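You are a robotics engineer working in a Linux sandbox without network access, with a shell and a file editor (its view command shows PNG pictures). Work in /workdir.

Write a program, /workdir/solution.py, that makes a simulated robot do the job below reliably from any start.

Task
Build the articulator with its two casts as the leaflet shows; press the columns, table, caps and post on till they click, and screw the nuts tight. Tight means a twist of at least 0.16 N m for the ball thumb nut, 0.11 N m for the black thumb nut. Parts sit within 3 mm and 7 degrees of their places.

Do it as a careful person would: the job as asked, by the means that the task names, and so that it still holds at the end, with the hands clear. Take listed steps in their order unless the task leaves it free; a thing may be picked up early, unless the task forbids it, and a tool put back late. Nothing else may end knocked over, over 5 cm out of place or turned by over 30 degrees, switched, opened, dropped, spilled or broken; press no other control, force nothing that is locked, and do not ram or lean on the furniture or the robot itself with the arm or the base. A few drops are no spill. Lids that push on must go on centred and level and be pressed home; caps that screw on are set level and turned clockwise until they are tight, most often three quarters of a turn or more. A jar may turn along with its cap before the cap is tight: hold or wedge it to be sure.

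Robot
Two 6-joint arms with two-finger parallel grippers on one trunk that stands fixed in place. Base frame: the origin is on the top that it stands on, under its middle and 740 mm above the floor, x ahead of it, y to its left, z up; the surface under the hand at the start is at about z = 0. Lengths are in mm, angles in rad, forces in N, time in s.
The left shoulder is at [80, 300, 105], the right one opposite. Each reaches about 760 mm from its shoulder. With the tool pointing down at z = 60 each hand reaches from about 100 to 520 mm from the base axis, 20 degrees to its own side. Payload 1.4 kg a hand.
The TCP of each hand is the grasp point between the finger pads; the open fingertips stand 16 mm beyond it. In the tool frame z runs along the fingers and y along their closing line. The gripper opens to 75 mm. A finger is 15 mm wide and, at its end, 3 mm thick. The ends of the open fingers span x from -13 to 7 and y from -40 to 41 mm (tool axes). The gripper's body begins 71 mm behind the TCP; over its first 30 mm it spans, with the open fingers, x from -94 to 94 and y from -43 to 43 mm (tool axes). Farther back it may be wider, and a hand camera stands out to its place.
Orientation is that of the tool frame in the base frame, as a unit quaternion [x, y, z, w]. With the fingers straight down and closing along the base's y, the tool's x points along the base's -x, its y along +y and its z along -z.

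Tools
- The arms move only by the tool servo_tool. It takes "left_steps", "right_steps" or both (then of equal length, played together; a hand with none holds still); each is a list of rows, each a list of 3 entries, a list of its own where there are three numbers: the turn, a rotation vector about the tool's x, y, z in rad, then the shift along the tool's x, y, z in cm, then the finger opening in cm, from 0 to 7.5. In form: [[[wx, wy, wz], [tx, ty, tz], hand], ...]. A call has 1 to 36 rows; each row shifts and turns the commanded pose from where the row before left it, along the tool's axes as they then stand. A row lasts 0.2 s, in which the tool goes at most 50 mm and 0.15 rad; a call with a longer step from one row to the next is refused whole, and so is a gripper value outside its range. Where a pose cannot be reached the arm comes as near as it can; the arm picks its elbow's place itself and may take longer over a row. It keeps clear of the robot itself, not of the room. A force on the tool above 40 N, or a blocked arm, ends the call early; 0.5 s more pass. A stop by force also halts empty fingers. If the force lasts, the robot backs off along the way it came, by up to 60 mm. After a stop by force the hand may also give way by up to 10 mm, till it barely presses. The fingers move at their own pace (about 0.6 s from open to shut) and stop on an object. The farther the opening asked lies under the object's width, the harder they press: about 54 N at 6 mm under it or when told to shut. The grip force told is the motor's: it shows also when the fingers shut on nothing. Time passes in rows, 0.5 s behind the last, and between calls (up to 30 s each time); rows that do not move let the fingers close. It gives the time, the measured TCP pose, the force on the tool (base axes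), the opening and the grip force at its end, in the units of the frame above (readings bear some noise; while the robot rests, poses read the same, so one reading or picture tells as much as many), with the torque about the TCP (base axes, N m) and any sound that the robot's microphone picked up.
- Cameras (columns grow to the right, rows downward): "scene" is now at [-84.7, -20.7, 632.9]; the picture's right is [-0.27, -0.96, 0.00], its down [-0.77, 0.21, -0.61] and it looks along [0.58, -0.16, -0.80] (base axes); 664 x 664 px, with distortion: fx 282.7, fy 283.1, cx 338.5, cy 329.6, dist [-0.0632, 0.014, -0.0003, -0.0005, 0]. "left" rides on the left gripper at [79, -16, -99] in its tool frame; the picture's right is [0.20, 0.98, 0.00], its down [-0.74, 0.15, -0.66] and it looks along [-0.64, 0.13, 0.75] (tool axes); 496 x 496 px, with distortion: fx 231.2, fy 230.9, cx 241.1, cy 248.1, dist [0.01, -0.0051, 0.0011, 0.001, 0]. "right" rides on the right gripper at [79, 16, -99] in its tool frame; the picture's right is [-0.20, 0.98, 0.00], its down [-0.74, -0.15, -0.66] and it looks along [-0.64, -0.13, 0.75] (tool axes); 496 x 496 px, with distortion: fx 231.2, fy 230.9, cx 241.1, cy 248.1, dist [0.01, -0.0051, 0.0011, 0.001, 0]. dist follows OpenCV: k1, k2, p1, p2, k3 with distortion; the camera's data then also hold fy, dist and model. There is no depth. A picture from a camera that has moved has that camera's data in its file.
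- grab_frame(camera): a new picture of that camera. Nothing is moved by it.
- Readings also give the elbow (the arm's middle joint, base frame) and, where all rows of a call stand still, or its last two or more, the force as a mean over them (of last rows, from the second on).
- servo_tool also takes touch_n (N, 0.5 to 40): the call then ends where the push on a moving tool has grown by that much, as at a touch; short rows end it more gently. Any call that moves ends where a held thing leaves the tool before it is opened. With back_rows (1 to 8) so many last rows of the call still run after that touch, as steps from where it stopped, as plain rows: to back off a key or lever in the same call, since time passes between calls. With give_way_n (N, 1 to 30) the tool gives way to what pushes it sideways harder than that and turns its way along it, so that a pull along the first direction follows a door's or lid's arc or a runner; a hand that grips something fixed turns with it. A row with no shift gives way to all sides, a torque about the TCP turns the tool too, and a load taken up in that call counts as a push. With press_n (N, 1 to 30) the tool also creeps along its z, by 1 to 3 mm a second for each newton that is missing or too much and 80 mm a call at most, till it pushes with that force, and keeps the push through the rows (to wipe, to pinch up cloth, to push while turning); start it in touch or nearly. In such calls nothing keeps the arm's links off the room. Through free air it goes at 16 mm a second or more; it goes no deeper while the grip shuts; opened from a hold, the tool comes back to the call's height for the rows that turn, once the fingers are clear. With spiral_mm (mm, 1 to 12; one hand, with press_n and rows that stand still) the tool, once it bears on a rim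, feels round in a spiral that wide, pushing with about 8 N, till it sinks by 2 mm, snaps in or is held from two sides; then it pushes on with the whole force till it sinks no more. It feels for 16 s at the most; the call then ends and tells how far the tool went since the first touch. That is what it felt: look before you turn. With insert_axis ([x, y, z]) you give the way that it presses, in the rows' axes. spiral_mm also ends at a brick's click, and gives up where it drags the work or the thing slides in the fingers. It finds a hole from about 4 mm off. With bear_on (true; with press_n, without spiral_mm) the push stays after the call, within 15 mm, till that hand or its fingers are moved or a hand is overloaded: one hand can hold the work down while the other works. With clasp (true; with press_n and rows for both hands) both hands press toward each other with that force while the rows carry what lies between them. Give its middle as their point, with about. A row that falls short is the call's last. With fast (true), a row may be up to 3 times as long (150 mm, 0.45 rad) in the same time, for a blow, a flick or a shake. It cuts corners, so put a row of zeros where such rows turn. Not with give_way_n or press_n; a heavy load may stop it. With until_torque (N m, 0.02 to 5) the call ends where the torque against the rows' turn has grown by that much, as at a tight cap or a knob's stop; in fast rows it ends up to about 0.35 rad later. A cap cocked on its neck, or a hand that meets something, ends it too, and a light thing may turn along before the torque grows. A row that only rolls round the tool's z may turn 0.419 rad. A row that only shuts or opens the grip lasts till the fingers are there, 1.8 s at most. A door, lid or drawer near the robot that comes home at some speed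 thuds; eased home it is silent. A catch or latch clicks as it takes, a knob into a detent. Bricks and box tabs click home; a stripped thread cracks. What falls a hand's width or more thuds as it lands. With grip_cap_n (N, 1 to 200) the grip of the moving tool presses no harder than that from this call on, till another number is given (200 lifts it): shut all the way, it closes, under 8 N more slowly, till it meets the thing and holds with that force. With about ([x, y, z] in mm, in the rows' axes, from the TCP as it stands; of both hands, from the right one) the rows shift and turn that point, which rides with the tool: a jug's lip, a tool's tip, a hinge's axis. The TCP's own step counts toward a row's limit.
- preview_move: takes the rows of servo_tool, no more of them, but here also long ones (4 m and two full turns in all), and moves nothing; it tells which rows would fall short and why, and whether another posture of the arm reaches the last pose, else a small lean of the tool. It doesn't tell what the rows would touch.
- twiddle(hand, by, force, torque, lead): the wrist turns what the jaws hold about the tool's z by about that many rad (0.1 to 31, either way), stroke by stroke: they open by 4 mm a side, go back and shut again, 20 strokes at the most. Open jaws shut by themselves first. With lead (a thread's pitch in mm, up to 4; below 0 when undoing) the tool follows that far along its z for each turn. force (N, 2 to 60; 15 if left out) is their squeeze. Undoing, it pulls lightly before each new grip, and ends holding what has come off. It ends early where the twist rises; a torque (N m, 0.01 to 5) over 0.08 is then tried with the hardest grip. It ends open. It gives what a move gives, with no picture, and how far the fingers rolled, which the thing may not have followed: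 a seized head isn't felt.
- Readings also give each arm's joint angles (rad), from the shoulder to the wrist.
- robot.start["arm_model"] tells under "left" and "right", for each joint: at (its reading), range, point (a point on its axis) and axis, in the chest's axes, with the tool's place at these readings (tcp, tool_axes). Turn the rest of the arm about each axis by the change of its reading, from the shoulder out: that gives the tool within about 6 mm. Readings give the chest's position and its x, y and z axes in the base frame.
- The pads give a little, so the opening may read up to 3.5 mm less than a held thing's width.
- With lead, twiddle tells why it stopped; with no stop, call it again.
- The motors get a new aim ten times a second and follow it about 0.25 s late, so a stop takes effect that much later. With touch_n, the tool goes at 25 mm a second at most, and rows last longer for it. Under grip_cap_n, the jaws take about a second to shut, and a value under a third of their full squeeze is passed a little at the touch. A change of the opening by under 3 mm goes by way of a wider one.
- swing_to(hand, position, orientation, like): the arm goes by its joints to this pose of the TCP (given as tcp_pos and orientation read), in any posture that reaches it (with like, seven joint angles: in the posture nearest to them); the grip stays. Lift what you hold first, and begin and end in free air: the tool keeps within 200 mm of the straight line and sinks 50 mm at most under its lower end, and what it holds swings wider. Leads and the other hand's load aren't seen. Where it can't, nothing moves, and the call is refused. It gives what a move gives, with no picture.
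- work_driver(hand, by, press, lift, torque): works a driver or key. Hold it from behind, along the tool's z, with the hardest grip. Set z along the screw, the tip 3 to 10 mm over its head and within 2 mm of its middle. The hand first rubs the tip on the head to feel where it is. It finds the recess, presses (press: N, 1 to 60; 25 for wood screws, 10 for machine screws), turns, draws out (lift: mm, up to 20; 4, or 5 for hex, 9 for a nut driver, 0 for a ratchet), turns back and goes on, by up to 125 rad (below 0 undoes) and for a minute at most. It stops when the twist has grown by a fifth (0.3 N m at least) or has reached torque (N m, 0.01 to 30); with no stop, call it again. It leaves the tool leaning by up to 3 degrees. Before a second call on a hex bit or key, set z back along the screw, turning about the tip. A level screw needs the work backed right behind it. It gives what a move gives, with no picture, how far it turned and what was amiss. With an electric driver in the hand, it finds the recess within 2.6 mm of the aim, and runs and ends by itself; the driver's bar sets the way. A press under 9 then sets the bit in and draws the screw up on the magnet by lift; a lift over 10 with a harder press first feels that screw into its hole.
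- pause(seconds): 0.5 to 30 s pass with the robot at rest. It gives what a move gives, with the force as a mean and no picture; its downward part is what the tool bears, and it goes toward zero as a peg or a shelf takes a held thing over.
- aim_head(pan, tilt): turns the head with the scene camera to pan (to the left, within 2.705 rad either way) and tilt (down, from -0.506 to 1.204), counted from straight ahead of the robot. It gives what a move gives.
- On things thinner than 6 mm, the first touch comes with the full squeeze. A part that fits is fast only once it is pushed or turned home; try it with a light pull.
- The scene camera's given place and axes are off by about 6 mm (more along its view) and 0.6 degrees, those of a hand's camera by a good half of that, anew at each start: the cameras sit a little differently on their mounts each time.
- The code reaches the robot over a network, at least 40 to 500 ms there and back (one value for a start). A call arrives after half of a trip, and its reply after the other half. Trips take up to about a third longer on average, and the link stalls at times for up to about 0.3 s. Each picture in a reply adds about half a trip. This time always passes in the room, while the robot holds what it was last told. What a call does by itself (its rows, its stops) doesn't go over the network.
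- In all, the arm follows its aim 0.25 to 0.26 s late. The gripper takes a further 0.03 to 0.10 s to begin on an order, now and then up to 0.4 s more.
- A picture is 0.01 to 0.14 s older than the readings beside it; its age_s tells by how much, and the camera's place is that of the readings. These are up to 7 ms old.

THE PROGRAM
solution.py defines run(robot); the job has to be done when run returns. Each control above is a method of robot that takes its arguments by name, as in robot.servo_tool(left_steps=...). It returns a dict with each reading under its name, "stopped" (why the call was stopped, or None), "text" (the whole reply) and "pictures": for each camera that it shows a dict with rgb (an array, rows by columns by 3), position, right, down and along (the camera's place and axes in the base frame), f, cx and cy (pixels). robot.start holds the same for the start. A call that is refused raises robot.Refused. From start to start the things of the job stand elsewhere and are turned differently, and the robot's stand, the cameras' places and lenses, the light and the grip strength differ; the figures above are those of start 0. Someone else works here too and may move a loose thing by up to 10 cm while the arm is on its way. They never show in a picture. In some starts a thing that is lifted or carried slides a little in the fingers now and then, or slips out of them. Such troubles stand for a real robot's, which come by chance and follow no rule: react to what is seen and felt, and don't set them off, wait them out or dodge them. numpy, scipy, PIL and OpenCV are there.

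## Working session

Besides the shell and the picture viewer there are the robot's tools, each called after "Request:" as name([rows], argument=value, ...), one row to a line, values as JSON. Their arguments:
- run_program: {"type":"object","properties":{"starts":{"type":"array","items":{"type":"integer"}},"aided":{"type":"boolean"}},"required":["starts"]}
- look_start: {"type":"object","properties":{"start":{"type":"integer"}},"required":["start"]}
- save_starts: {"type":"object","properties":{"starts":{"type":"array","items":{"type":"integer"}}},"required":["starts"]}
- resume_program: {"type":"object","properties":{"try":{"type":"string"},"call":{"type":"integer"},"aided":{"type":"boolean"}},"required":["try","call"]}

Start 0 reads:
time: 0.0
left_tcp_pos: [399.4, 297.5, 108.2]
left_orientation: [-0.002, 1.0, -0.003, 0.003]
left_force: [1.4, -0.3, 0.7]
left_moment: [-0.01, -0.04, 0.0]
left_finger_gap: 74.9
left_gripper_force: 0.0
left_joint angles: [0.003, 0.428, 0.0, 1.368, 1.339, 1.564, 0.007]
left_elbow: [189.5, 297.7, 343.7]
right_tcp_pos: [388.7, -219.2, 131.3]
right_orientation: [-0.002, 1.0, 0.003, 0.002]
right_force: [-0.4, 0.4, -0.4]
right_moment: [0.03, 0.0, 0.01]
right_finger_gap: 75.1
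right_gripper_force: 0.1
right_joint angles: [0.211, 0.428, 0.0, 1.279, 1.431, 1.566, 0.206]
right_elbow: [188.3, -272.9, 344.5]
chest position: [0.4, 0.0, 105.0]
chest axes: [[1.0, 0.0, 0.0], [0.0, 1.0, 0.0], [0.0, 0.0, 1.0]]
head pan, tilt: [-0.269, 0.92]
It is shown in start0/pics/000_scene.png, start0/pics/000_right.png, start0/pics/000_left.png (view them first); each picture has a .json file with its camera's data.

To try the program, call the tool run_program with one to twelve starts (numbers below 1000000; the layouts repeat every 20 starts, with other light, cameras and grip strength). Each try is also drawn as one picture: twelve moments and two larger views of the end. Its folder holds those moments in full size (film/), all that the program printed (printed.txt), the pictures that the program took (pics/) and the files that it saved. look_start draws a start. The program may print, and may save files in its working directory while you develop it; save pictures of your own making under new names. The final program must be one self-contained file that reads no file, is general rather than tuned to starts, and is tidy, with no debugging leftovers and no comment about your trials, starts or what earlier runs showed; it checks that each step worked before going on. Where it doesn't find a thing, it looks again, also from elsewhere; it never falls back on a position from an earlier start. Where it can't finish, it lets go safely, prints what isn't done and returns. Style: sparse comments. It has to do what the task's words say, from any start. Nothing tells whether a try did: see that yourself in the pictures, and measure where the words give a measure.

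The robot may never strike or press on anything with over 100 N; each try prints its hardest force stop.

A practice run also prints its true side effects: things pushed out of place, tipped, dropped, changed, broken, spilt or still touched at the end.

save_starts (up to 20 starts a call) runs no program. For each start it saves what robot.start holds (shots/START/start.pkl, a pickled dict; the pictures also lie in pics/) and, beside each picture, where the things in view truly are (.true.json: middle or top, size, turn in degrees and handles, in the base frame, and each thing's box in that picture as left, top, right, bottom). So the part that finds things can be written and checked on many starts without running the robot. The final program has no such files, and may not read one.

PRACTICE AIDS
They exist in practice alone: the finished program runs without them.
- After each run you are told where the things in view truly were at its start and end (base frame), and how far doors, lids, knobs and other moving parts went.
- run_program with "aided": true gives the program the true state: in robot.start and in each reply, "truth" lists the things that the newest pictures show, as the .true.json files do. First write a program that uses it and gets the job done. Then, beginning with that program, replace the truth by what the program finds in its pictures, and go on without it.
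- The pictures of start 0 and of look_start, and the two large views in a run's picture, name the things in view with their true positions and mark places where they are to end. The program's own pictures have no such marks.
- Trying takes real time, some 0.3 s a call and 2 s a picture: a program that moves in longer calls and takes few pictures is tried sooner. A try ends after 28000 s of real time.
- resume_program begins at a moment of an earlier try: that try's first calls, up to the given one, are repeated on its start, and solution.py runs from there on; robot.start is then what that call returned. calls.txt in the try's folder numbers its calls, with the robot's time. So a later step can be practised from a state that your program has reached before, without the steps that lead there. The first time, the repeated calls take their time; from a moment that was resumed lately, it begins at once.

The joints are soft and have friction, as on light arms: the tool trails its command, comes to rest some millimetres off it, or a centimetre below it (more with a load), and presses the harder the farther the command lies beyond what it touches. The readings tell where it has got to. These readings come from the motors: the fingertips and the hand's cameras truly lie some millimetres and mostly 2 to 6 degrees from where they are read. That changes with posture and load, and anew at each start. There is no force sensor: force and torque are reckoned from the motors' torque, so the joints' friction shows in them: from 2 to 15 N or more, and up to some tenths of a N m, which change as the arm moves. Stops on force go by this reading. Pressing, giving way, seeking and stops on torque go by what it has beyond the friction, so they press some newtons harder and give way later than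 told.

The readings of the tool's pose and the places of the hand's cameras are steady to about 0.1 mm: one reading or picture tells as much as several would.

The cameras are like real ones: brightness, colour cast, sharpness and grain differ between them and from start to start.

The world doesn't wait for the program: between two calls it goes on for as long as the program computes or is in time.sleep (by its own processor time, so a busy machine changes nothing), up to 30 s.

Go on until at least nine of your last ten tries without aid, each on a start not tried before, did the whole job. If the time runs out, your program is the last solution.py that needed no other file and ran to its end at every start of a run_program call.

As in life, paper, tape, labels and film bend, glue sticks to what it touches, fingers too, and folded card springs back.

```bash
cd /workdir; ls -laR . | head -50; cat start0/pics/*.json; nproc; free -g; python3 -c "import sys, numpy, scipy, cv2, PIL; print(sys.version, numpy.__version__, scipy.__version__, cv2.__version__, PIL.__version__)"; pip list 2>/dev/null
```

```text
.:
total 16
drwxr-xr-x  4 agent agent 4096 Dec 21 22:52 .
drwxr-xr-x 22 root  root  4096 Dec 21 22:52 ..
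drwxr-xr-x  2 agent agent 4096 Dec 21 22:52 pics
drwxr-xr-x  3 agent agent 4096 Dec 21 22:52 start0

./pics:
total 8
drwxr-xr-x 2 agent agent 4096 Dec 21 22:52 .
drwxr-xr-x 4 agent agent 4096 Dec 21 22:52 ..

./start0:
total 12
drwxr-xr-x 3 agent agent 4096 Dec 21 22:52 .
drwxr-xr-x 4 agent agent 4096 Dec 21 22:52 ..
drwxr-xr-x 2 agent agent 4096 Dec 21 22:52 pics

./start0/pics:
total 1068
drwxr-xr-x 2 agent agent   4096 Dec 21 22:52 .
drwxr-xr-x 3 agent agent   4096 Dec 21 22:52 ..
-rw-r--r-- 1 agent agent    271 Jan  1  1970 000_left.json
-rw-r--r-- 1 agent agent 276728 Jan  1  1970 000_left.png
-rw-r--r-- 1 agent agent    269 Jan  1  1970 000_right.json
-rw-r--r-- 1 agent agent 306293 Jan  1  1970 000_right.png
-rw-r--r-- 1 agent agent    274 Jan  1  1970 000_scene.json
-rw-r--r-- 1 agent agent 485703 Jan  1  1970 000_scene.png
{"position": [319.7, 281.2, 206.7], "right": [-0.2079, 0.9781, -0.0082], "down": [0.7325, 0.1613, 0.6613], "along": [0.6482, 0.1315, -0.7501], "f": 231.2, "cx": 241.1, "cy": 248.1, "fy": 230.9, "dist": [0.01, -0.0051, 0.0011, 0.001, 0], "model": "radial", "age_s": 0.045}{"position": [309.5, -204.1, 230.1], "right": [0.1958, 0.9806, 0.0052], "down": [0.7368, -0.1506, 0.659], "along": [0.6471, -0.1252, -0.752], "f": 231.2, "cx": 241.1, "cy": 248.1, "fy": 230.9, "dist": [0.01, -0.0051, 0.0011, 0.001, 0], "model": "radial", "age_s": 0.04}{"position": [-84.7, -20.7, 632.9], "right": [-0.2655, -0.9641, 0.0], "down": [-0.7664, 0.2111, -0.6067], "along": [0.5849, -0.1611, -0.795], "f": 282.7, "cx": 338.5, "cy": 329.6, "fy": 283.1, "dist": [-0.0632, 0.014, -0.0003, -0.0005, 0], "model": "radial", "age_s": 0.049}2
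               total        used        free      shared  buff/cache   available
Mem:               3           0           3           0           0           3
Swap:              0           0           0
3.13.15 (main, Aug  5 2026, 12:25:43) [GCC 15.3.0] 2.3.5 1.16.1 4.12.0 12.3.0
```

View /workdir/start0/pics/000_scene.png

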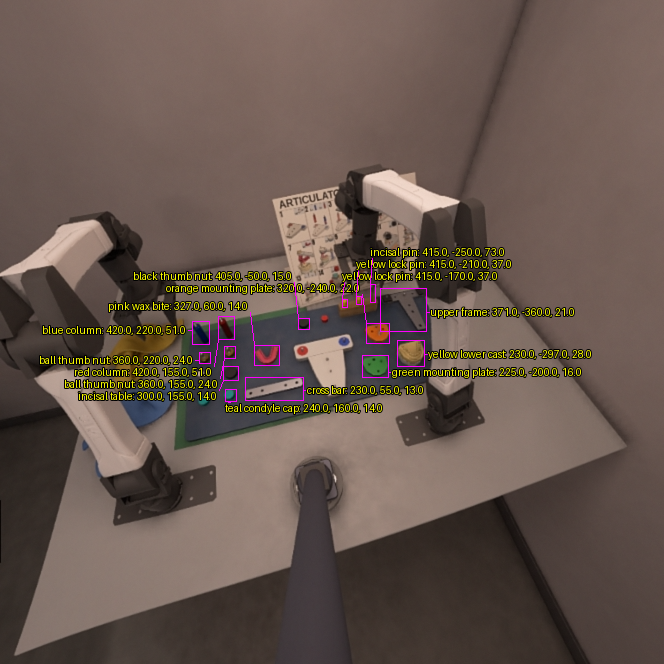

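View /workdir/start0/pics/000_right.png

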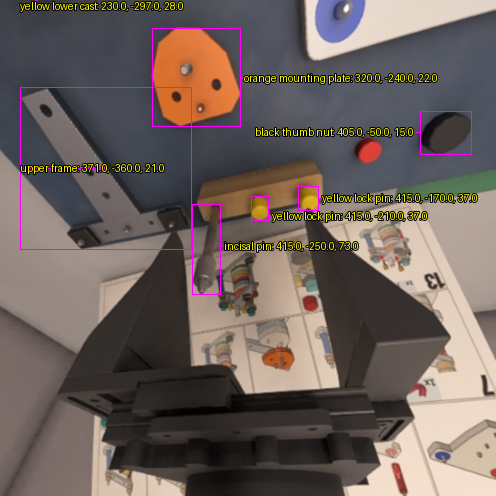

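View /workdir/start0/pics/000_left.png

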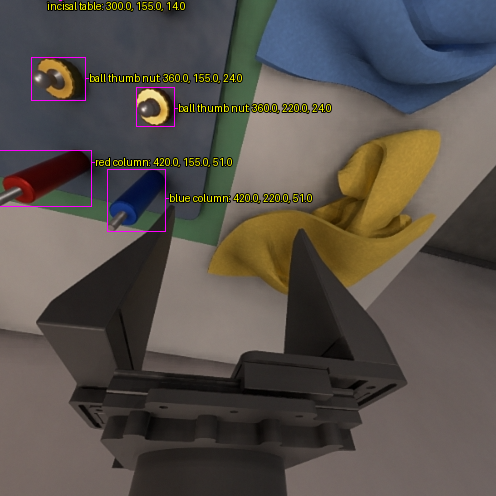

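Request:
save_starts(starts=[0,1,2,3,4,5,6,7,8,9,10,11,12,13,14,15,16,17,18,19])

```text
shots/0: start.pkl, pics/000_scene.true.json, pics/000_right.true.json, pics/000_left.true.json
shots/1: start.pkl, pics/000_scene.true.json, pics/000_right.true.json, pics/000_left.true.json
shots/2: start.pkl, pics/000_scene.true.json, pics/000_right.true.json, pics/000_left.true.json
shots/3: start.pkl, pics/000_scene.true.json, pics/000_right.true.json, pics/000_left.true.json
shots/4: start.pkl, pics/000_scene.true.json, pics/000_right.true.json, pics/000_left.true.json
shots/5: start.pkl, pics/000_scene.true.json, pics/000_right.true.json, pics/000_left.true.json
shots/6: start.pkl, pics/000_scene.true.json, pics/000_right.true.json, pics/000_left.true.json
shots/7: start.pkl, pics/000_scene.true.json, pics/000_right.true.json, pics/000_left.true.json
shots/8: start.pkl, pics/000_scene.true.json, pics/000_right.true.json, pics/000_left.true.json
shots/9: start.pkl, pics/000_scene.true.json, pics/000_right.true.json, pics/000_left.true.json
shots/10: start.pkl, pics/000_scene.true.json, pics/000_right.true.json, pics/000_left.true.json
shots/11: start.pkl, pics/000_scene.true.json, pics/000_right.true.json, pics/000_left.true.json
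shots/12: start.pkl, pics/000_scene.true.json, pics/000_right.true.json, pics/000_left.true.json
shots/13: start.pkl, pics/000_scene.true.json, pics/000_right.true.json, pics/000_left.true.json
shots/14: start.pkl, pics/000_scene.true.json, pics/000_right.true.json, pics/000_left.true.json
shots/15: start.pkl, pics/000_scene.true.json, pics/000_right.true.json, pics/000_left.true.json
shots/16: start.pkl, pics/000_scene.true.json, pics/000_right.true.json, pics/000_left.true.json
shots/17: start.pkl, pics/000_scene.true.json, pics/000_right.true.json, pics/000_left.true.json
shots/18: start.pkl, pics/000_scene.true.json, pics/000_right.true.json, pics/000_left.true.json
shots/19: start.pkl, pics/000_scene.true.json, pics/000_right.true.json, pics/000_left.true.json
```

Request:
look_start(start=1)

```text
time: 0.0
left_tcp_pos: [399.2, 297.3, 120.8]
left_orientation: [-0.003, 1.0, -0.003, 0.003]
left_force: [-0.2, 0.2, -0.1]
left_moment: [-0.03, 0.0, -0.01]
left_finger_gap: 75.0
left_gripper_force: 0.0
left_joint angles: [0.005, 0.429, 0.0, 1.318, 1.389, 1.566, 0.009]
left_elbow: [190.2, 299.2, 347.2]
right_tcp_pos: [389.4, -219.3, 131.1]
right_orientation: [-0.002, 1.0, 0.003, 0.003]
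right_force: [-2.1, -0.1, -1.1]
right_moment: [0.03, -0.04, 0.04]
right_finger_gap: 75.2
right_gripper_force: 0.1
right_joint angles: [0.211, 0.428, 0.0, 1.278, 1.429, 1.566, 0.208]
right_elbow: [187.5, -274.0, 344.2]
chest position: [0.1, -0.0, 104.8]
chest axes: [[1.0, 0.0, 0.0], [0.0, 1.0, 0.0], [0.0, 0.0, 1.0]]
head pan, tilt: [-0.237, 0.817]
pictures: runs/002_start1/pics/000_scene.png, runs/002_start1/pics/000_right.png, runs/002_start1/pics/000_left.png
```

```bash
cd /workdir; ls -R shots/0 runs; cat shots/0/pics/000_scene.true.json; echo; python3 -c "
import pickle
s=pickle.load(open('shots/0/start.pkl','rb'))
for k,v in s.items():
    if k=='pictures':
        for c,p in v.items(): print(c,{a:(b if a!='rgb' else b.shape) for a,b in p.items()})
    else: print(k,repr(v))
"
```

```text
runs:
002_start1

runs/002_start1:
pics

runs/002_start1/pics:
000_left.json
000_left.png
000_right.json
000_right.png
000_scene.json
000_scene.png

shots/0:
pics
start.pkl

shots/0/pics:
000_left.json
000_left.png
000_left.true.json
000_right.json
000_right.png
000_right.true.json
000_scene.json
000_scene.png
000_scene.true.json
{"time_s": 0.0, "things": [{"name": "cross bar", "centre": [230.0, 55.0, 13.0], "size": [136.0, 22.0, 10.0], "yaw": -90.0, "tilt": 0, "foot_top_z": [8.0, 18.0], "box": [245, 377, 303, 400]}, {"name": "green mounting plate", "centre": [225.0, -200.0, 16.0], "size": [64.0, 55.0, 16.0], "yaw": -90.0, "tilt": 0, "foot_top_z": [8.0, 24.0], "box": [362, 355, 388, 377]}, {"name": "yellow lower cast", "centre": [230.0, -297.0, 28.0], "size": [64.0, 55.0, 40.0], "yaw": -90.0, "tilt": 0, "foot_top_z": [8.0, 48.0], "box": [397, 340, 424, 366]}, {"name": "pink wax bite", "centre": [327.0, 60.0, 14.0], "size": [63.0, 46.0, 11.0], "yaw": -90.0, "tilt": 0, "foot_top_z":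 [8.0, 19.0], "box": [254, 345, 279, 365]}, {"name": "orange mounting plate", "centre": [320.0, -240.0, 22.0], "size": [64.0, 55.0, 27.0], "yaw": -90.0, "tilt": 0, "foot_top_z": [8.0, 35.0], "box": [366, 323, 389, 343]}, {"name": "upper frame", "centre": [371.0, -360.0, 21.0], "size": [136.0, 143.0, 25.0], "yaw": -90.0, "tilt": 0, "foot_top_z": [8.0, 33.0], "box": [380, 288, 426, 331]}, {"name": "yellow lock pin", "centre": [415.0, -170.0, 37.0], "size": [14.0, 14.0, 57.0], "yaw": -90.0, "tilt": 0, "foot_top_z": [8.0, 65.0], "box": [342, 299, 347, 307]}, {"name": "yellow lock pin", "centre": [415.0, -210.0, 37.0], "size": [14.0, 14.0, 57.0], "yaw": -90.0, "tilt": 0, "foot_top_z": [8.0, 65.0], "box": [356, 296, 361, 304]}, {"name": "incisal pin", "centre": [415.0, -250.0, 73.0], "size": [14.0, 14.0, 130.0], "yaw": -90.0, "tilt": 0, "foot_top_z": [8.0, 138.0], "box": [370, 284, 375, 302]}, {"name": "red column", "centre": [420.0, 155.0, 51.0], "size": [19.0, 19.0, 86.0], "yaw": -90.0, "tilt": 0, "foot_top_z": [8.0, 94.0], "box": [218, 316, 234, 339]}, {"name": "blue column", "centre": [420.0, 220.0, 51.0], "size": [19.0, 19.0, 86.0], "yaw": -90.0, "tilt": 0, "foot_top_z": [8.0, 94.0], "box": [192, 321, 209, 344]}, {"name": "ball thumb nut", "centre": [360.0, 155.0, 24.0], "size": [24.0, 24.0, 33.0], "yaw": -90.0, "tilt": 0, "foot_top_z": [8.0, 41.0], "box": [224, 346, 235, 358]}, {"name": "ball thumb nut", "centre": [360.0, 220.0, 24.0], "size": [24.0, 24.0, 33.0], "yaw": -90.0, "tilt": 0, "foot_top_z": [8.0, 41.0], "box": [199, 352, 210, 363]}, {"name": "incisal table", "centre": [300.0, 155.0, 14.0], "size": [32.0, 32.0, 12.0], "yaw": -90.0, "tilt": 0, "foot_top_z": [8.0, 20.0], "box": [223, 366, 238, 380]}, {"name": "black thumb nut", "centre": [405.0, -50.0, 15.0], "size":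 [30.0, 30.0, 14.0], "yaw": -90.0, "tilt": 0, "foot_top_z": [8.0, 22.0], "box": [298, 318, 309, 329]}, {"name": "teal condyle cap", "centre": [240.0, 160.0, 14.0], "size": [23.0, 23.0, 12.0], "yaw": -90.0, "tilt": 0, "foot_top_z": [8.0, 20.0], "box": [225, 389, 236, 401]}]}
stopped None
text 'time: 0.0\nleft_tcp_pos: [399.4, 297.5, 108.2]\nleft_orientation: [-0.002, 1.0, -0.003, 0.003]\nleft_force: [1.4, -0.3, 0.7]\nleft_moment: [-0.01, -0.04, 0.0]\nleft_finger_gap: 74.9\nleft_gripper_force: 0.0\nleft_joint angles: [0.003, 0.428, 0.0, 1.368, 1.339, 1.564, 0.007]\nleft_elbow: [189.5, 297.7, 343.7]\nright_tcp_pos: [388.7, -219.2, 131.3]\nright_orientation: [-0.002, 1.0, 0.003, 0.002]\nright_force: [-0.4, 0.4, -0.4]\nright_moment: [0.03, 0.0, 0.01]\nright_finger_gap: 75.1\nright_gripper_force: 0.1\nright_joint angles: [0.211, 0.428, 0.0, 1.279, 1.431, 1.566, 0.206]\nright_elbow: [188.3, -272.9, 344.5]\nchest position: [0.4, 0.0, 105.0]\nchest axes: [[1.0, 0.0, 0.0], [0.0, 1.0, 0.0], [0.0, 0.0, 1.0]]\nhead pan, tilt: [-0.269, 0.92]'
time 0.0
left_tcp_pos [399.4, 297.5, 108.2]
left_orientation [-0.002, 1.0, -0.003, 0.003]
left_force [1.4, -0.3, 0.7]
left_moment [-0.01, -0.04, 0.0]
left_finger_gap 74.9
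left_gripper_force 0.0
left_joint angles [0.003, 0.428, 0.0, 1.368, 1.339, 1.564, 0.007]
left_elbow [189.5, 297.7, 343.7]
right_tcp_pos [388.7, -219.2, 131.3]
right_orientation [-0.002, 1.0, 0.003, 0.002]
right_force [-0.4, 0.4, -0.4]
right_moment [0.03, 0.0, 0.01]
right_finger_gap 75.1
right_gripper_force 0.1
right_joint angles [0.211, 0.428, 0.0, 1.279, 1.431, 1.566, 0.206]
right_elbow [188.3, -272.9, 344.5]
chest position [0.4, 0.0, 105.0]
chest axes [[1.0, 0.0, 0.0], [0.0, 1.0, 0.0], [0.0, 0.0, 1.0]]
head pan, tilt [-0.269, 0.92]
scene {'position': array([-84.7, -20.7, 632.9]), 'right': array([-0.2655, -0.9641,  0.    ]), 'down': array([-0.7664,  0.2111, -0.6067]), 'along': array([ 0.5849, -0.1611, -0.795 ]), 'f': 282.7, 'cx': 338.5, 'cy': 329.6, 'fy': 283.1, 'dist': array([-0.0632,  0.014 , -0.0003, -0.0005,  0.    ]), 'model': 'radial', 'age_s': 0.049, 'rgb': (664, 664, 3)}
right {'position': array([ 309.5, -204.1,  230.1]), 'right': array([0.1958, 0.9806, 0.0052]), 'down': array([ 0.7368, -0.1506,  0.659 ]), 'along': array([ 0.6471, -0.1252, -0.752 ]), 'f': 231.2, 'cx': 241.1, 'cy': 248.1, 'fy': 230.9, 'dist': array([ 0.01  , -0.0051,  0.0011,  0.001 ,  0.    ]), 'model': 'radial', 'age_s': 0.04, 'rgb': (496, 496, 3)}
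left {'position': array([319.7, 281.2, 206.7]), 'right': array([-0.2079,  0.9781, -0.0082]), 'down': array([0.7325, 0.1613, 0.6613]), 'along': array([ 0.6482,  0.1315, -0.7501]), 'f': 231.2, 'cx': 241.1, 'cy': 248.1, 'fy': 230.9, 'dist': array([ 0.01  , -0.0051,  0.0011,  0.001 ,  0.    ]), 'model': 'radial', 'age_s': 0.045, 'rgb': (496, 496, 3)}
arm_model {'left': {'at': [0.00367, 0.42795, 0.0, 1.36851, 1.33849, 1.56451, 0.0075], 'range': [[-2.58309, 3.01942], [-1.53589, 2.05949], [0.0, 0.0], [0.03491, 3.05433], [-1.53589, 1.53589], [0.03491, 3.10669], [-2.05949, 2.05949]], 'point': [[60.0, 300.0, -40.9], [80.0, 299.9, 0.0], [80.0, 299.9, 0.0], [189.6, 299.5, 240.2], [441.8, 298.6, 243.9], [481.8, 298.5, 170.1], [442.5, 298.4, 134.6]], 'axis': [[0.0, 0.0, -1.0], [0.0036, 1.0, 0.0], [0.0, 0.0, 0.0], [0.0036, 1.0, 0.0], [0.0036, 1.0, 0.0], [1.0, -0.0036, 0.0065], [-0.0065, 0.0063, 1.0]], 'slides': [False, False, False, False, False, False, False], 'tcp': [399.4, 297.4, 3.3], 'tool_axes': [[-1.0, -0.0039, -0.0065], [-0.0038, 1.0, -0.0063], [0.0065, -0.0063, -1.0]]}, 'right': {'at': [0.21188, 0.42813, 0.0, 1.27863, 1.431, 1.56608, 0.20577], 'range': [[-2.58309, 3.01942], [-1.53589, 2.05949], [0.0, 0.0], [0.03491, 3.05433], [-1.53589, 1.53589], [0.03491, 3.10669], [-2.05949, 2.05949]], 'point': [[60.0, -300.0, -40.9], [79.5, -295.8, 0.0], [79.5, -295.8, 0.0], [186.7, -272.7, 240.2], [432.0, -220.0, 266.5], [470.9, -211.7, 192.6], [432.3, -219.8, 157.2]], 'axis': [[0.0, 0.0, 1.0], [-0.2102, 0.9777, 0.0], [0.0, 0.0, 0.0], [-0.2102, 0.9777, 0.0], [-0.2102, 0.9777, 0.0], [-0.9776, -0.2102, -0.0039], [0.0029, 0.0054, -1.0]], 'slides': [False, False, False, False, False, False, False], 'tcp': [388.7, -219.3, 26.1], 'tool_axes': [[-1.0, -0.0061, -0.0029], [-0.0061, 1.0, 0.0054], [0.0029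, 0.0054, -1.0]]}}
```

View /workdir/runs/002_start1/pics/000_scene.png

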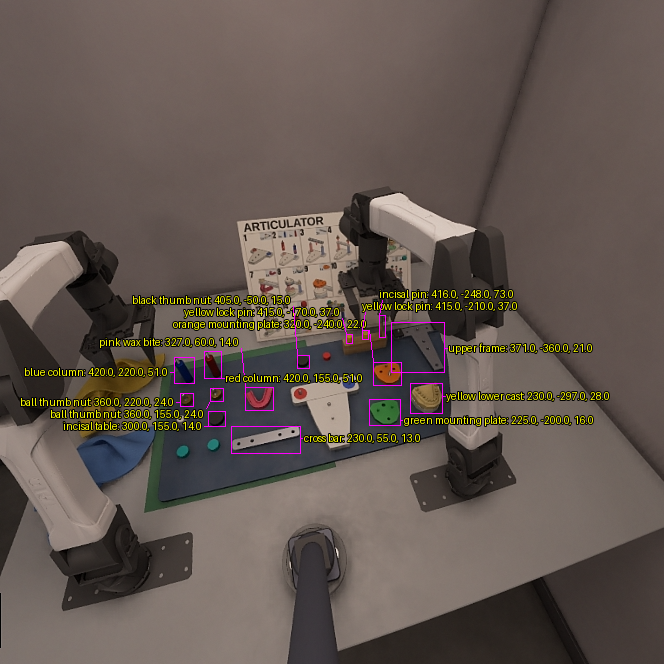

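```bash
cd /workdir; python3 -c "
import json,collections
D=collections.defaultdict(list)
for s in range(20):
    seen={}
    for c in ['scene','left','right']:
        for t in json.load(open(f'shots/{s}/pics/000_{c}.true.json'))['things']:
            seen[(t['name'],tuple(t['centre']))]=t
    for (n,c),t in seen.items(): D[n].append((s,c,t['yaw'],t['size'],t['tilt']))
for n,l in D.items():
    print(n,l[0][3],len(l))
    g=collections.defaultdict(list)
    for s,c,y,sz,ti in l: g[(c,y,ti)].append(s)
    for k,v in g.items(): print('   ',k,v)
"
python3 -c "
from PIL import Image
W=Image.new('RGB',(5*400,4*300))
for s in range(20):
    im=Image.open(f'/workdir/shots/{s}/pics/000_scene.png').crop((100,150,560,495)).resize((400,300))
    W.paste(im,((s%5)*400,(s//5)*300))
W.save('/workdir/pics/all.png')
"
```

```text
cross bar [136.0, 22.0, 10.0] 20
    ((230.0, 55.0, 13.0), -90.0, 0) [0, 1, 2, 3, 4, 5, 6, 7, 8, 9, 10, 11, 12, 13, 14, 15, 16, 17, 18, 19]
green mounting plate [64.0, 55.0, 16.0] 20
    ((225.0, -200.0, 16.0), -90.0, 0) [0, 1, 2, 3, 4, 5, 6, 7, 8, 9, 10, 11, 12, 13, 14, 15, 16, 17, 18, 19]
yellow lower cast [64.0, 55.0, 40.0] 20
    ((230.0, -297.0, 28.0), -90.0, 0) [0, 1, 2, 3, 4, 5, 6, 7, 8, 9, 10, 11, 12, 13, 14, 15, 16, 17, 18, 19]
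pink wax bite [63.0, 46.0, 11.0] 20
    ((327.0, 60.0, 14.0), -90.0, 0) [0, 1, 2, 3, 4, 5, 6, 7, 8, 9, 10, 11, 12, 13, 14, 15, 16, 17, 18, 19]
orange mounting plate [64.0, 55.0, 27.0] 20
    ((320.0, -240.0, 22.0), -90.0, 0) [0, 1, 2, 3, 4, 5, 6, 7, 8, 9, 10, 11, 12, 13, 14, 15, 16, 17, 18, 19]
upper frame [136.0, 143.0, 25.0] 20
    ((371.0, -360.0, 21.0), -90.0, 0) [0, 1, 3, 5, 8, 10, 17, 18, 19]
    ((372.0, -360.0, 21.0), -90.0, 0) [2, 4, 6, 7, 9, 11, 12, 13, 14, 15, 16]
yellow lock pin [14.0, 14.0, 57.0] 40
    ((415.0, -170.0, 37.0), -90.0, 0) [0, 1, 2, 3, 4, 5, 6, 7, 8, 9, 10, 11, 12, 13, 14, 15, 16, 17, 18, 19]
    ((415.0, -210.0, 37.0), -90.0, 0) [0, 1, 2, 3, 4, 5, 6, 7, 8, 9, 10, 11, 12, 13, 14, 15, 16, 17, 18, 19]
incisal pin [14.0, 14.0, 130.0] 20
    ((415.0, -250.0, 73.0), -90.0, 0) [0, 3, 5, 17, 18, 19]
    ((416.0, -248.0, 73.0), -90.0, 2) [1, 2]
    ((416.0, -248.0, 73.0), -89.0, 2) [4, 11]
    ((417.0, -248.0, 73.0), -86.0, 3) [6]
    ((417.0, -248.0, 73.0), -85.0, 3) [7]
    ((415.0, -253.0, 73.0), -87.0, 4) [8]
    ((417.0, -248.0, 73.0), -87.0, 3) [9]
    ((415.0, -248.0, 73.0), -90.0, 2) [10]
    ((417.0, -251.0, 73.0), -73.0, 3) [12, 13]
    ((416.0, -248.0, 73.0), -87.0, 3) [14, 15]
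    ((417.0, -248.0, 73.0), -81.0, 3) [16]
red column [19.0, 19.0, 86.0] 20
    ((420.0, 155.0, 51.0), -90.0, 0) [0, 1, 2, 3, 4, 5, 6, 7, 8, 9, 10, 11, 12, 13, 14, 15, 16, 17, 18, 19]
blue column [19.0, 19.0, 86.0] 20
    ((420.0, 220.0, 51.0), -90.0, 0) [0, 1, 2, 3, 4, 5, 6, 7, 8, 9, 10, 11, 12, 13, 14, 15, 16, 17, 18, 19]
ball thumb nut [24.0, 24.0, 33.0] 40
    ((360.0, 155.0, 24.0), -90.0, 0) [0, 1, 2, 3, 4, 5, 6, 7, 8, 9, 10, 11, 12, 13, 14, 15, 16, 17, 18, 19]
    ((360.0, 220.0, 24.0), -90.0, 0) [0, 1, 2, 3, 4, 5, 6, 7, 8, 9, 10, 11, 12, 13, 14, 15, 16, 17, 18, 19]
incisal table [32.0, 32.0, 12.0] 20
    ((300.0, 155.0, 14.0), -90.0, 0) [0, 1, 2, 3, 4, 5, 6, 7, 8, 9, 10, 11, 12, 13, 14, 15, 16, 17, 18, 19]
black thumb nut [30.0, 30.0, 14.0] 20
    ((405.0, -50.0, 15.0), -90.0, 0) [0, 1, 2, 3, 4, 5, 6, 7, 8, 9, 10, 11, 12, 13, 14, 15, 16, 17, 18, 19]
teal condyle cap [23.0, 23.0, 12.0] 11
    ((240.0, 160.0, 14.0), -90.0, 0) [0, 3, 4, 5, 7, 8, 9, 10, 11, 14, 19]
blue upper cast [64.0, 55.0, 47.0] 9
    ((230.0, -394.0, 32.0), -90.0, 0) [1, 2, 6, 12, 13, 15, 16, 17, 18]
```

View /workdir/pics/all.png

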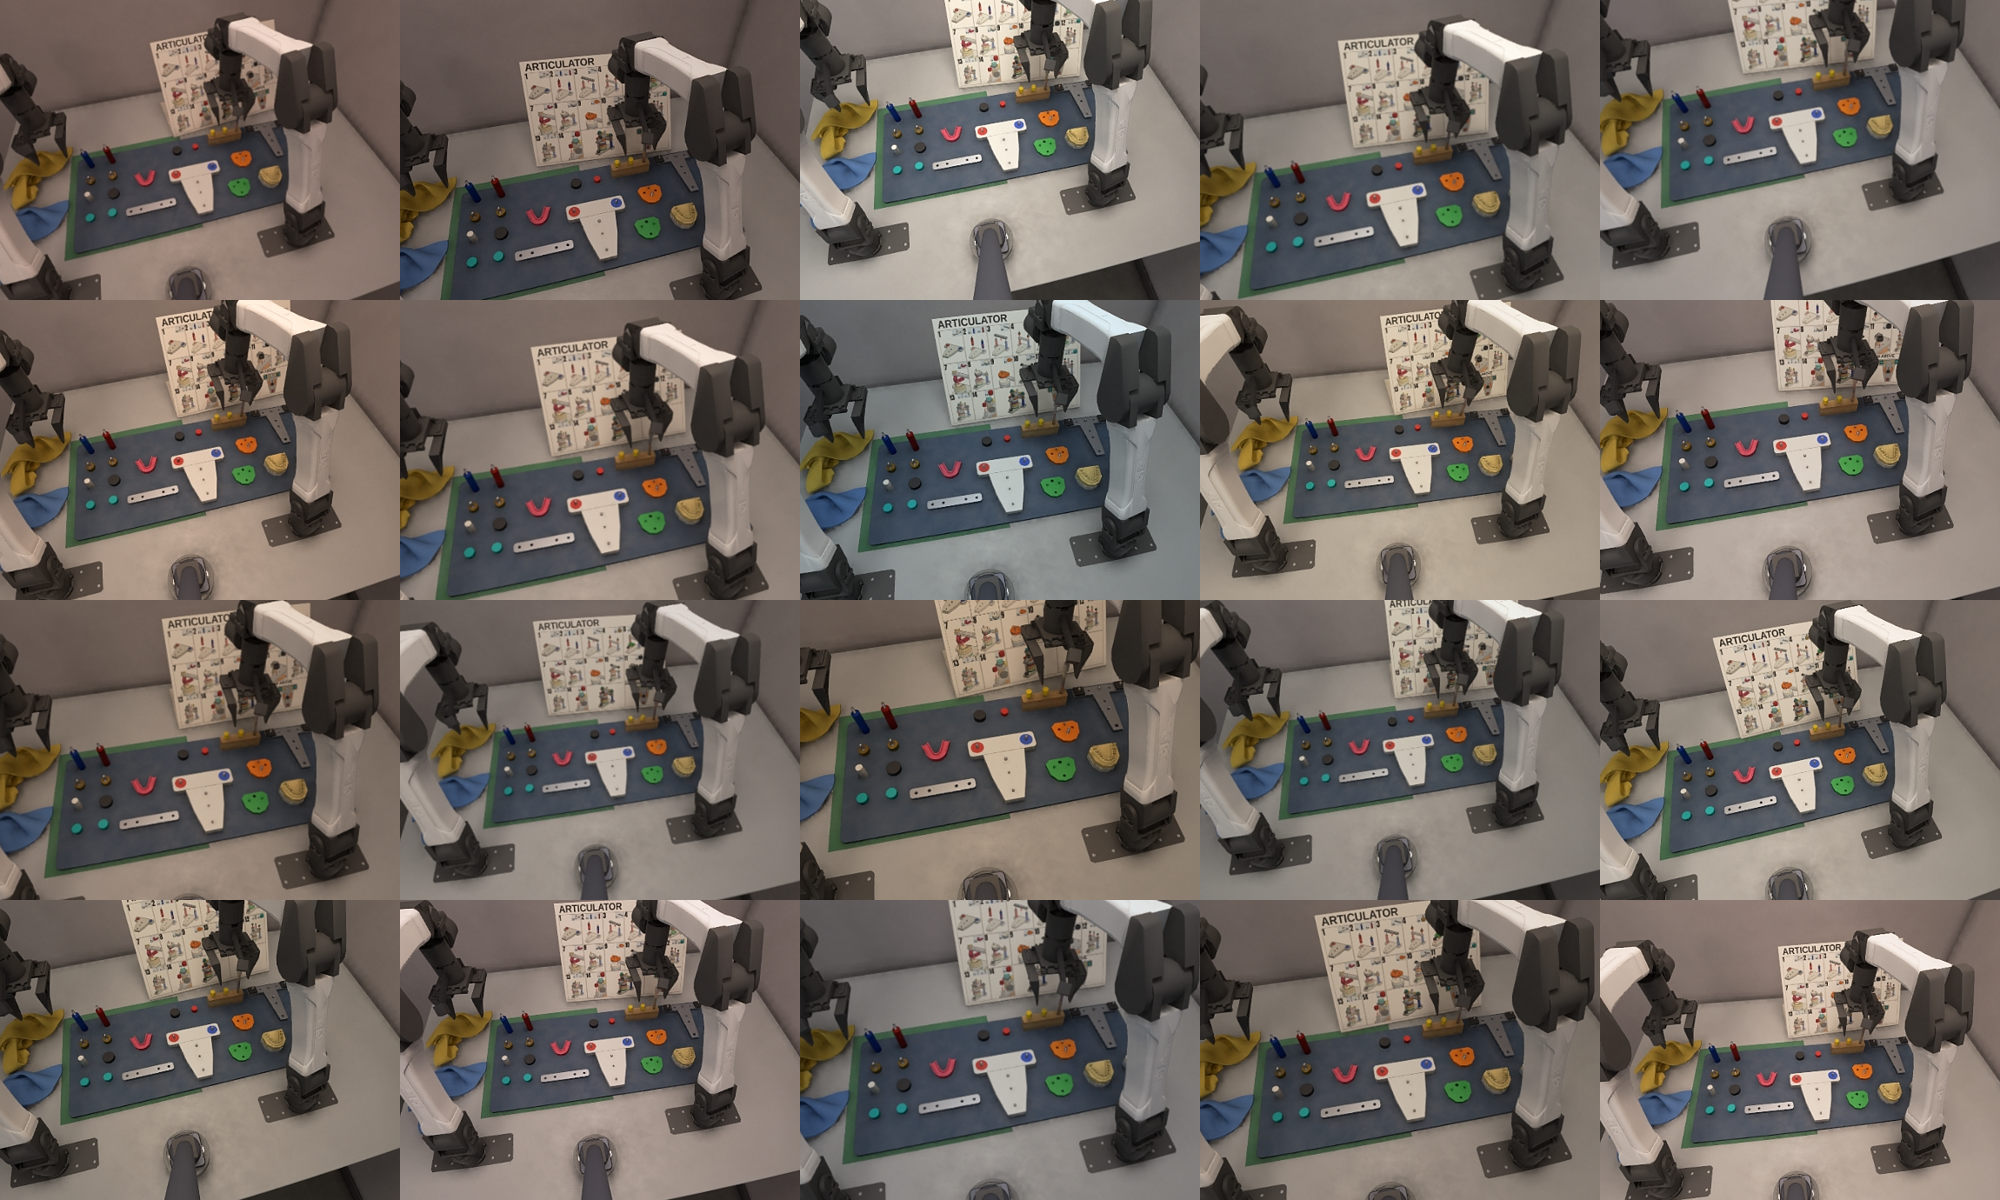

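```bash
mkdir -p /workdir/dev; cd /workdir; cat > dev/base0.py <<'EOF'
import numpy as np, cv2, json, pickle, os, time
from scipy.spatial.transform import Rotation as Rot

DOWN = np.array([[-1., 0, 0], [0, 1, 0], [0, 0, -1]])
def Rz(a): return Rot.from_euler('z', a, degrees=True).as_matrix()
def Ry(a): return Rot.from_euler('y', a, degrees=True).as_matrix()
def Rx(a): return Rot.from_euler('x', a, degrees=True).as_matrix()
def ori(yaw=0, pitch=0, roll=0):
    return Rz(yaw) @ Ry(-pitch) @ DOWN @ Rz(roll)

class B:
    def __init__(s, robot):
        s.r = robot; s.last = robot.start
        s.gap = {h: 7.5 for h in ('left', 'right')}
    def pose(s, h):
        return np.array(s.last[h + '_tcp_pos'], float), Rot.from_quat(s.last[h + '_orientation']).as_matrix()
    def rows(s, p0, R0, p1, R1, gap, step=30, rstep=0.14):
        rv = Rot.from_matrix(R0.T @ R1).as_rotvec()
        n = int(max(1, np.ceil(np.linalg.norm(p1 - p0) / step), np.ceil(np.linalg.norm(rv) / rstep)))
        out = []; R = R0
        for i in range(n):
            out.append([list(rv / n), list(R.T @ (p1 - p0) / n / 10), gap])
            R = R @ Rot.from_rotvec(rv / n).as_matrix()
        return out
    def go(s, h, p, R, **k):
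        p0, R0 = s.pose(h)
        rows = s.rows(p0, R0, np.array(p, float), R, s.gap[h])
        s.last = s.r.servo_tool(**{h + '_steps': rows}, **k)
        p1, R1 = s.pose(h)
        print(h, 'go', np.round(p, 1), '->', p1, 'rot err', np.round(np.degrees(Rot.from_matrix(R1 @ R.T).as_rotvec()), 2), s.last['stopped'], list(s.last.get('pictures', {})))
        return s.last
EOF
cat dev/base0.py > solution.py; cat >> solution.py <<'EOF'

def run(robot):
    b = B(robot)
    print(os.getcwd(), os.listdir('.'))
    print([a for a in dir(robot) if not a.startswith('_')])
    r = b.go('right', [350, -220, 200], ori(0, 0))
    print(r['text']); print(r.keys())
    print(r.get('truth'))
    b.go('right', [350, -220, 200], ori(0, 0))
    b.go('right', [350, -220, 200], ori(0, 0))
    r = robot.grab_frame(camera='right'); print(r['text']); print(r.keys())
    for y in (-100, -200, -300):
        for z, x in ((200, 430), (130, 430)):
            b.go('right', [x - 40, y, 200], ori(0, 30))
            b.go('right', [x, y, max(z, 170)], ori(0, 40 if z > 150 else 20))
            robot.grab_frame(camera='right')
    b.go('right', [300, -300, 220], ori(0, 0))
    r = robot.aim_head(pan=-0.3, tilt=0.75); print(r['text'])
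    robot.grab_frame(camera='scene')
EOF
```

```text
(no output)
```

Request:
run_program(starts=[2], aided=true)

```text
start 2: the program ran to its end; ended at 19 s after 25 calls; force stops 0; side effects: none; picture: runs/003_start2/film.png
truly, at the start (base frame, mm): cross bar middle [230.0, 55.0, 13.0], turned -90.0 degrees; green mounting plate middle [225.0, -200.0, 16.0], turned -90.0 degrees; yellow lower cast middle [230.0, -297.0, 28.0], turned -90.0 degrees; pink wax bite middle [327.0, 60.0, 14.0], turned -90.0 degrees; blue upper cast middle [230.0, -394.0, 32.0], turned -90.0 degrees; orange mounting plate middle [320.0, -240.0, 22.0], turned -90.0 degrees; upper frame middle [372.0, -360.0, 21.0], turned -90.0 degrees; yellow lock pin middle [415.0, -170.0, 37.0], turned -90.0 degrees; yellow lock pin middle [415.0, -210.0, 37.0], turned -90.0 degrees; incisal pin middle [416.0, -248.0, 73.0], turned -90.0 degrees; red column middle [420.0, 155.0, 51.0], turned -90.0 degrees; blue column middle [420.0, 220.0, 51.0], turned -90.0 degrees; ball thumb nut middle [360.0, 155.0, 24.0], turned -90.0 degrees; ball thumb nut middle [360.0, 220.0, 24.0], turned -90.0 degrees; incisal table middle [300.0, 155.0, 14.0], turned -90.0 degrees; black thumb nut middle [405.0, -50.0, 15.0], turned -90.0 degrees
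truly, at the end (base frame, mm): cross bar middle [230.0, 55.0, 13.0], turned -90.0 degrees; green mounting plate middle [225.0, -200.0, 16.0], turned -90.0 degrees; yellow lower cast middle [230.0, -297.0, 28.0], turned -90.0 degrees; pink wax bite middle [327.0, 60.0, 14.0], turned -90.0 degrees; blue upper cast middle [230.0, -394.0, 32.0], turned -90.0 degrees; orange mounting plate middle [320.0, -240.0, 22.0], turned -90.0 degrees; upper frame middle [372.0, -360.0, 21.0], turned -90.0 degrees; yellow lock pin middle [415.0, -170.0, 37.0], turned -90.0 degrees; yellow lock pin middle [415.0, -210.0, 37.0], turned -90.0 degrees; incisal pin middle [416.0, -248.0, 73.0], turned -90.0 degrees; red column middle [420.0, 155.0, 51.0], turned -90.0 degrees; blue column middle [420.0, 220.0, 51.0], turned -90.0 degrees; ball thumb nut middle [360.0, 155.0, 24.0], turned -90.0 degrees; ball thumb nut middle [360.0, 220.0, 24.0], turned -90.0 degrees; incisal table middle [300.0, 155.0, 14.0], turned -90.0 degrees; black thumb nut middle [405.0, -50.0, 15.0], turned -90.0 degrees
tre': [360.0, 220.0, 24.0], 'size': [24.0, 24.0, 33.0], 'yaw': -90.0, 'tilt': 0, 'foot_top_z': [8.0, 41.0]}, {'name': 'incisal table', 'centre': [300.0, 155.0, 14.0], 'size': [32.0, 32.0, 12.0], 'yaw': -90.0, 'tilt': 0, 'foot_top_z': [8.0, 20.0]}, {'name': 'black thumb nut', 'centre': [405.0, -50.0, 15.0], 'size': [30.0, 30.0, 14.0], 'yaw': -90.0, 'tilt': 0, 'foot_top_z': [8.0, 22.0]}]
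right go [ 350 -220  200] -> [ 371.5 -219.5  162.8] rot err [ 0.46 -0.69  0.57] None []
right go [ 350 -220  200] -> [ 368.7 -219.9  164.1] rot err [ 0.57 -0.69  0.46] None []
taken
dict_keys(['stopped', 'text', 'taken', 'truth', 'pictures'])
right go [ 390 -100  200] -> [ 386.6 -100.8  197.7] rot err [-0.3   0.45 -0.2 ] None []
right go [ 430 -100  200] -> [431.  -99.7 202. ] rot err [ 0.19  0.23 -0.18] None []
right go [ 390 -100  200] -> [ 392.3 -101.4  200.6] rot err [-0.22 -0.85 -0.06] None []
right go [ 430 -100  170] -> [429.  -99.3 170.3] rot err [ 0.02  0.08 -0.11] None []
right go [ 390 -200  200] -> [ 389.5 -201.9  198.7] rot err [-0.3   0.68 -0.2 ] None []
right go [ 430 -200  200] -> [ 430.2 -197.7  200.3] rot err [0.43 0.01 0.16] None []
right go [ 390 -200  200] -> [ 390.8 -201.8  199.9] rot err [-0.45 -0.74  0.35] None []
right go [ 430 -200  170] -> [ 429.4 -200.   171.7] rot err [ 0.06 -0.39 -0.34] None []
right go [ 390 -300  200] -> [ 390.6 -299.7  197.3] rot err [ 0.14  0.68 -0.08] None []
right go [ 430 -300  200] -> [ 429.5 -299.8  201.2] rot err [0.18 0.38 0.19] None []
right go [ 390 -300  200] -> [ 392.4 -299.5  199. ] rot err [ 0.19 -0.85  0.17] None []
right go [ 430 -300  170] -> [ 427.9 -299.5  171.7] rot err [-0.25 -0.04  0.07] None []
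right go [ 300 -300  220] -> [ 345.9 -300.4  201. ] rot err [ 0.   -6.88  0.  ] None []
time: 19.0
left_tcp_pos: [397.5, 296.7, 131.9]
left_orientation: [-0.002, 1.0, -0.003, 0.001]
left_force: [-0.1, 0.1, -0.3]
left_moment: [-0.03, -0.01, 0.01]
left_finger_gap: 74.9
left_gripper_force: 0.2
left_joint angles: [0.005, 0.431, 0.0, 1.271, 1.438, 1.566, 0.009]
left_elbow: [184.8, 297.3, 342.9]
right_tcp_pos: [345.9, -300.5, 201.1]
right_orientation: [0.001, 0.998, 0.0, 0.06]
right_force: [-2.0, -0.3, -2.3]
right_moment: [-0.01, -0.04, -0.02]
right_finger_gap: 75.2
right_gripper_force: 0.0
right_joint angles: [-0.002, 0.155, 0.0, 1.335, 1.529, 1.571, 0.0]
right_elbow: [122.4, -301.0, 365.2]
chest position: [-0.1, -0.1, 105.1]
chest axes: [[1.0, 0.0, 0.0], [0.0, 1.0, 0.0], [0.0, 0.0, 1.0]]
head pan, tilt: [-0.3, 0.75]
```

```bash
cd /workdir; ls runs/003_start2 runs/003_start2/*/; cat runs/003_start2/calls.txt | cut -c1-200; head -c 2500 runs/003_start2/printed.txt
```

```text
runs/003_start2:
calls.txt
film
film.png
pics
printed.txt
solution.py

runs/003_start2/film/:
00_0s.png
01_0s.png
02_5s.png
03_5s.png
04_11s.png
05_11s.png
06_16s.png
07_16s.png
08_19s.png
09_19s.png
10_19s.png
11_19s.png

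runs/003_start2/pics/:
000_left.json
000_left.png
000_right.json
000_right.png
000_scene.json
000_scene.png
004_right.json
004_right.png
008_right.json
008_right.png
011_right.json
011_right.png
014_right.json
014_right.png
018_right.json
018_right.png
021_right.json
021_right.png
025_right.json
025_right.png
028_scene.json
028_scene.png
1 1.0 s servo_tool
2 1.8 s servo_tool
3 2.5 s servo_tool
4 2.6 s grab_frame
5 4.2 s servo_tool
6 5.2 s servo_tool
7 5.2 s grab_frame
8 6.2 s servo_tool
9 7.4 s servo_tool
10 7.4 s grab_frame
11 8.8 s servo_tool
12 9.8 s servo_tool
13 9.9 s grab_frame
14 10.9 s servo_tool
15 11.8 s servo_tool
16 11.9 s grab_frame
17 13.3 s servo_tool
18 14.2 s servo_tool
19 14.3 s grab_frame
20 15.3 s servo_tool
21 16.3 s servo_tool
22 16.3 s grab_frame
23 17.7 s servo_tool
24 19.0 s aim_head
25 19.0 s grab_frame
/workdir/runs/003_start2 ['.link', 'solution.py', 'printed.txt', 'pics']
['Refused', 'start']
right go [ 350 -220  200] -> [ 372.6 -219.3  160.9] rot err [ 0.46 -0.34  0.57] None []
time: 1.0
left_tcp_pos: [397.5, 296.6, 131.9]
left_orientation: [-0.002, 1.0, -0.003, 0.001]
left_force: [-0.2, -0.8, 0.5]
left_moment: [-0.02, 0.0, 0.01]
left_finger_gap: 74.9
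left_gripper_force: 0.1
left_joint angles: [0.005, 0.431, 0.0, 1.271, 1.438, 1.566, 0.009]
left_elbow: [184.8, 297.3, 342.9]
right_tcp_pos: [372.6, -219.3, 160.9]
right_orientation: [-0.005, 1.0, 0.004, 0.003]
right_force: [0.7, -0.7, -2.9]
right_moment: [-0.02, -0.05, 0.06]
right_finger_gap: 75.2
right_gripper_force: 0.1
right_joint angles: [0.22, 0.375, 0.0, 1.232, 1.525, 1.564, 0.209]
right_elbow: [172.4, -276.0, 352.0]
right hand out of reach, approached as far as the arm can: row 2 (row 2: joint 4 at its end (1 is at the shoulder); short by 17.0 mm and 0.0 rad)
right joints allow a turn about the tool's z of: [1.92, -2.269]
chest position: [-0.1, -0.1, 105.1]
chest axes: [[1.0, 0.0, 0.0], [0.0, 1.0, 0.0], [0.0, 0.0, 1.0]]
head pan, tilt: [-0.213, 1.086]
dict_keys(['stopped', 'text', 'time', 'left_tcp_pos', 'left_orientation', 'left_force', 'left_moment', 'left_finger_gap', 'left_gripper_force', 'left_joint angles', 'left_elbow', 'right_tcp_pos', 'right_orientation', 'right_force', 'right_moment', 'right_finger_gap', 'right_gripper_force', 'right_joint angles', 'right_elbow', 'right hand out of reach, approached as far as the arm can', "right joints allow a turn about the tool's z of", 'chest position', 'chest axes', 'head pan, tilt', 'truth', 'pictures'])
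[{'name': 'cross bar', 'centre': [230.0, 55.0, 13.0], 'size': [136.0, 22.0, 10.0], 'yaw': -90.0, 'tilt': 0, 'foot_top_z': [8.0, 18.0]}, {'name': 'green mounting plate', 'centre': [225.0, -200.0, 16.0], 'size': [64.0, 55.0, 16.0], 'yaw': -90.0, 'tilt': 0, 'foot_top_z': [8.0, 24.0]}, {'name': 'yellow lower cast', 'centre': [230.0, -297.0, 28.0], 'size': [64.0, 55.0, 40.0], 'yaw': -90.0, 'tilt': 0, 'foot_top_z': [8.0, 48.0]}, {'name': 'pink wax bite', 'centre': [327.0, 60.0, 14.0], 'size': [63.0, 46.0, 11.0], 'yaw': -90.0, 'tilt': 0, 'foot_top_z': [8.0, 19.0]}, {'name': 'blue upper cast', 'centre': [230.0, -394.0, 32.0], 'size': [64.0, 55.0, 47.0], 'yaw': -90.0, 'tilt': 0, 'foot_top_z': [8.0, 55.0]}, {'name': 'orange mounting plate', 'centre': [320.0, -240.0, 22.0], 'size': [64.0, 55.0, 27.0], 'yaw': -90.0, 'tilt': 0, 'foot_top_z': [8.0, 35.0]}, {'nam
```

View /workdir/runs/003_start2/film.png

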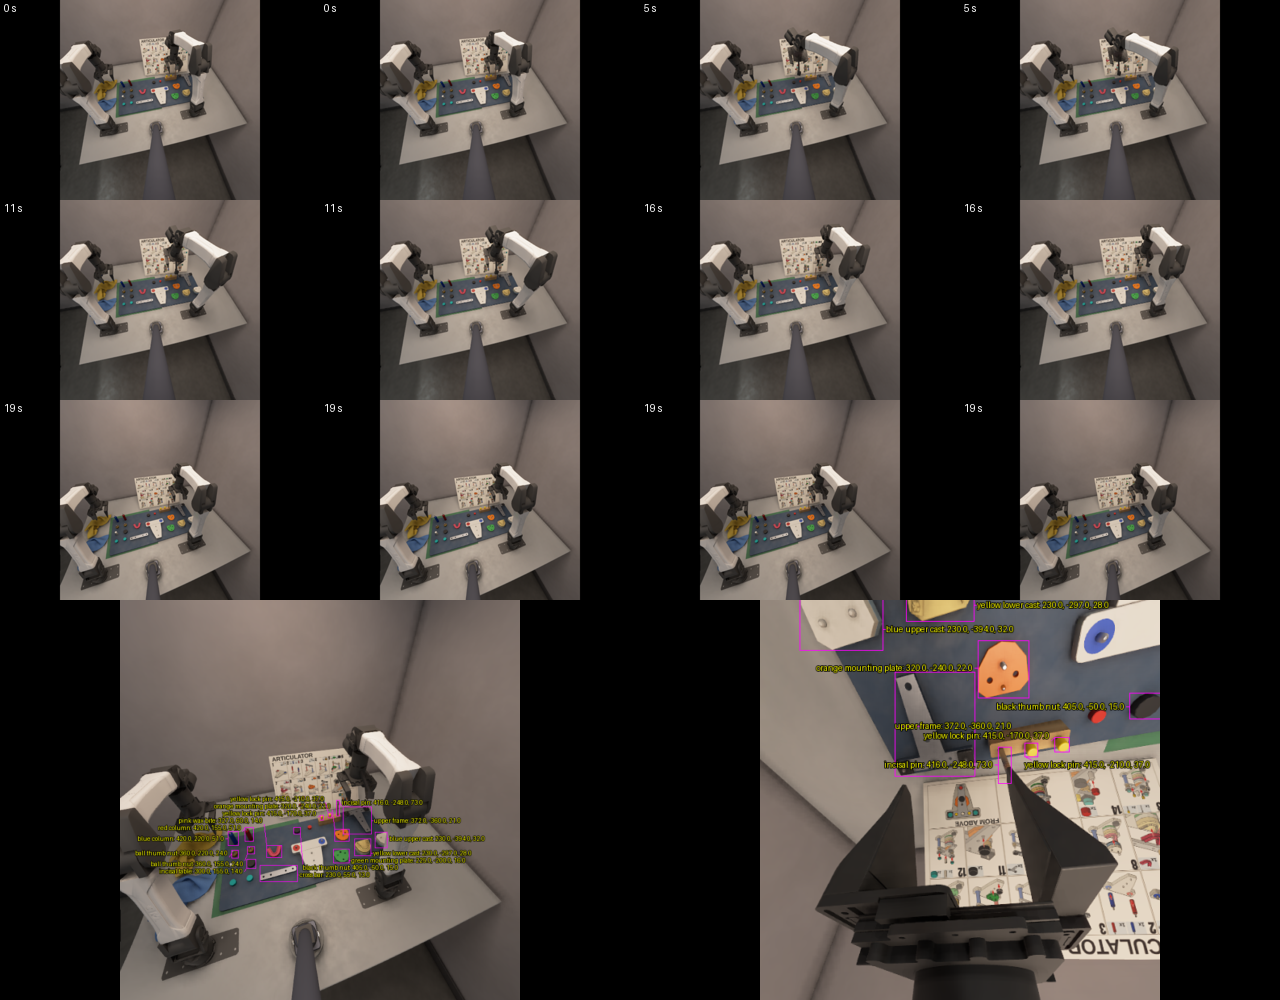

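```bash
cd /workdir; python3 -c "
from PIL import Image
W=Image.new('RGB',(3*600,2*600))
for i,n in enumerate([8,14,21,11,18,25]):
    im=Image.open(f'runs/003_start2/pics/{n:03d}_right.png').rotate(180).resize((600,600),Image.LANCZOS)
    W.paste(im,((i%3)*600,(i//3)*600))
W.save('pics/a.png')
"
```

```text
(no output)
```

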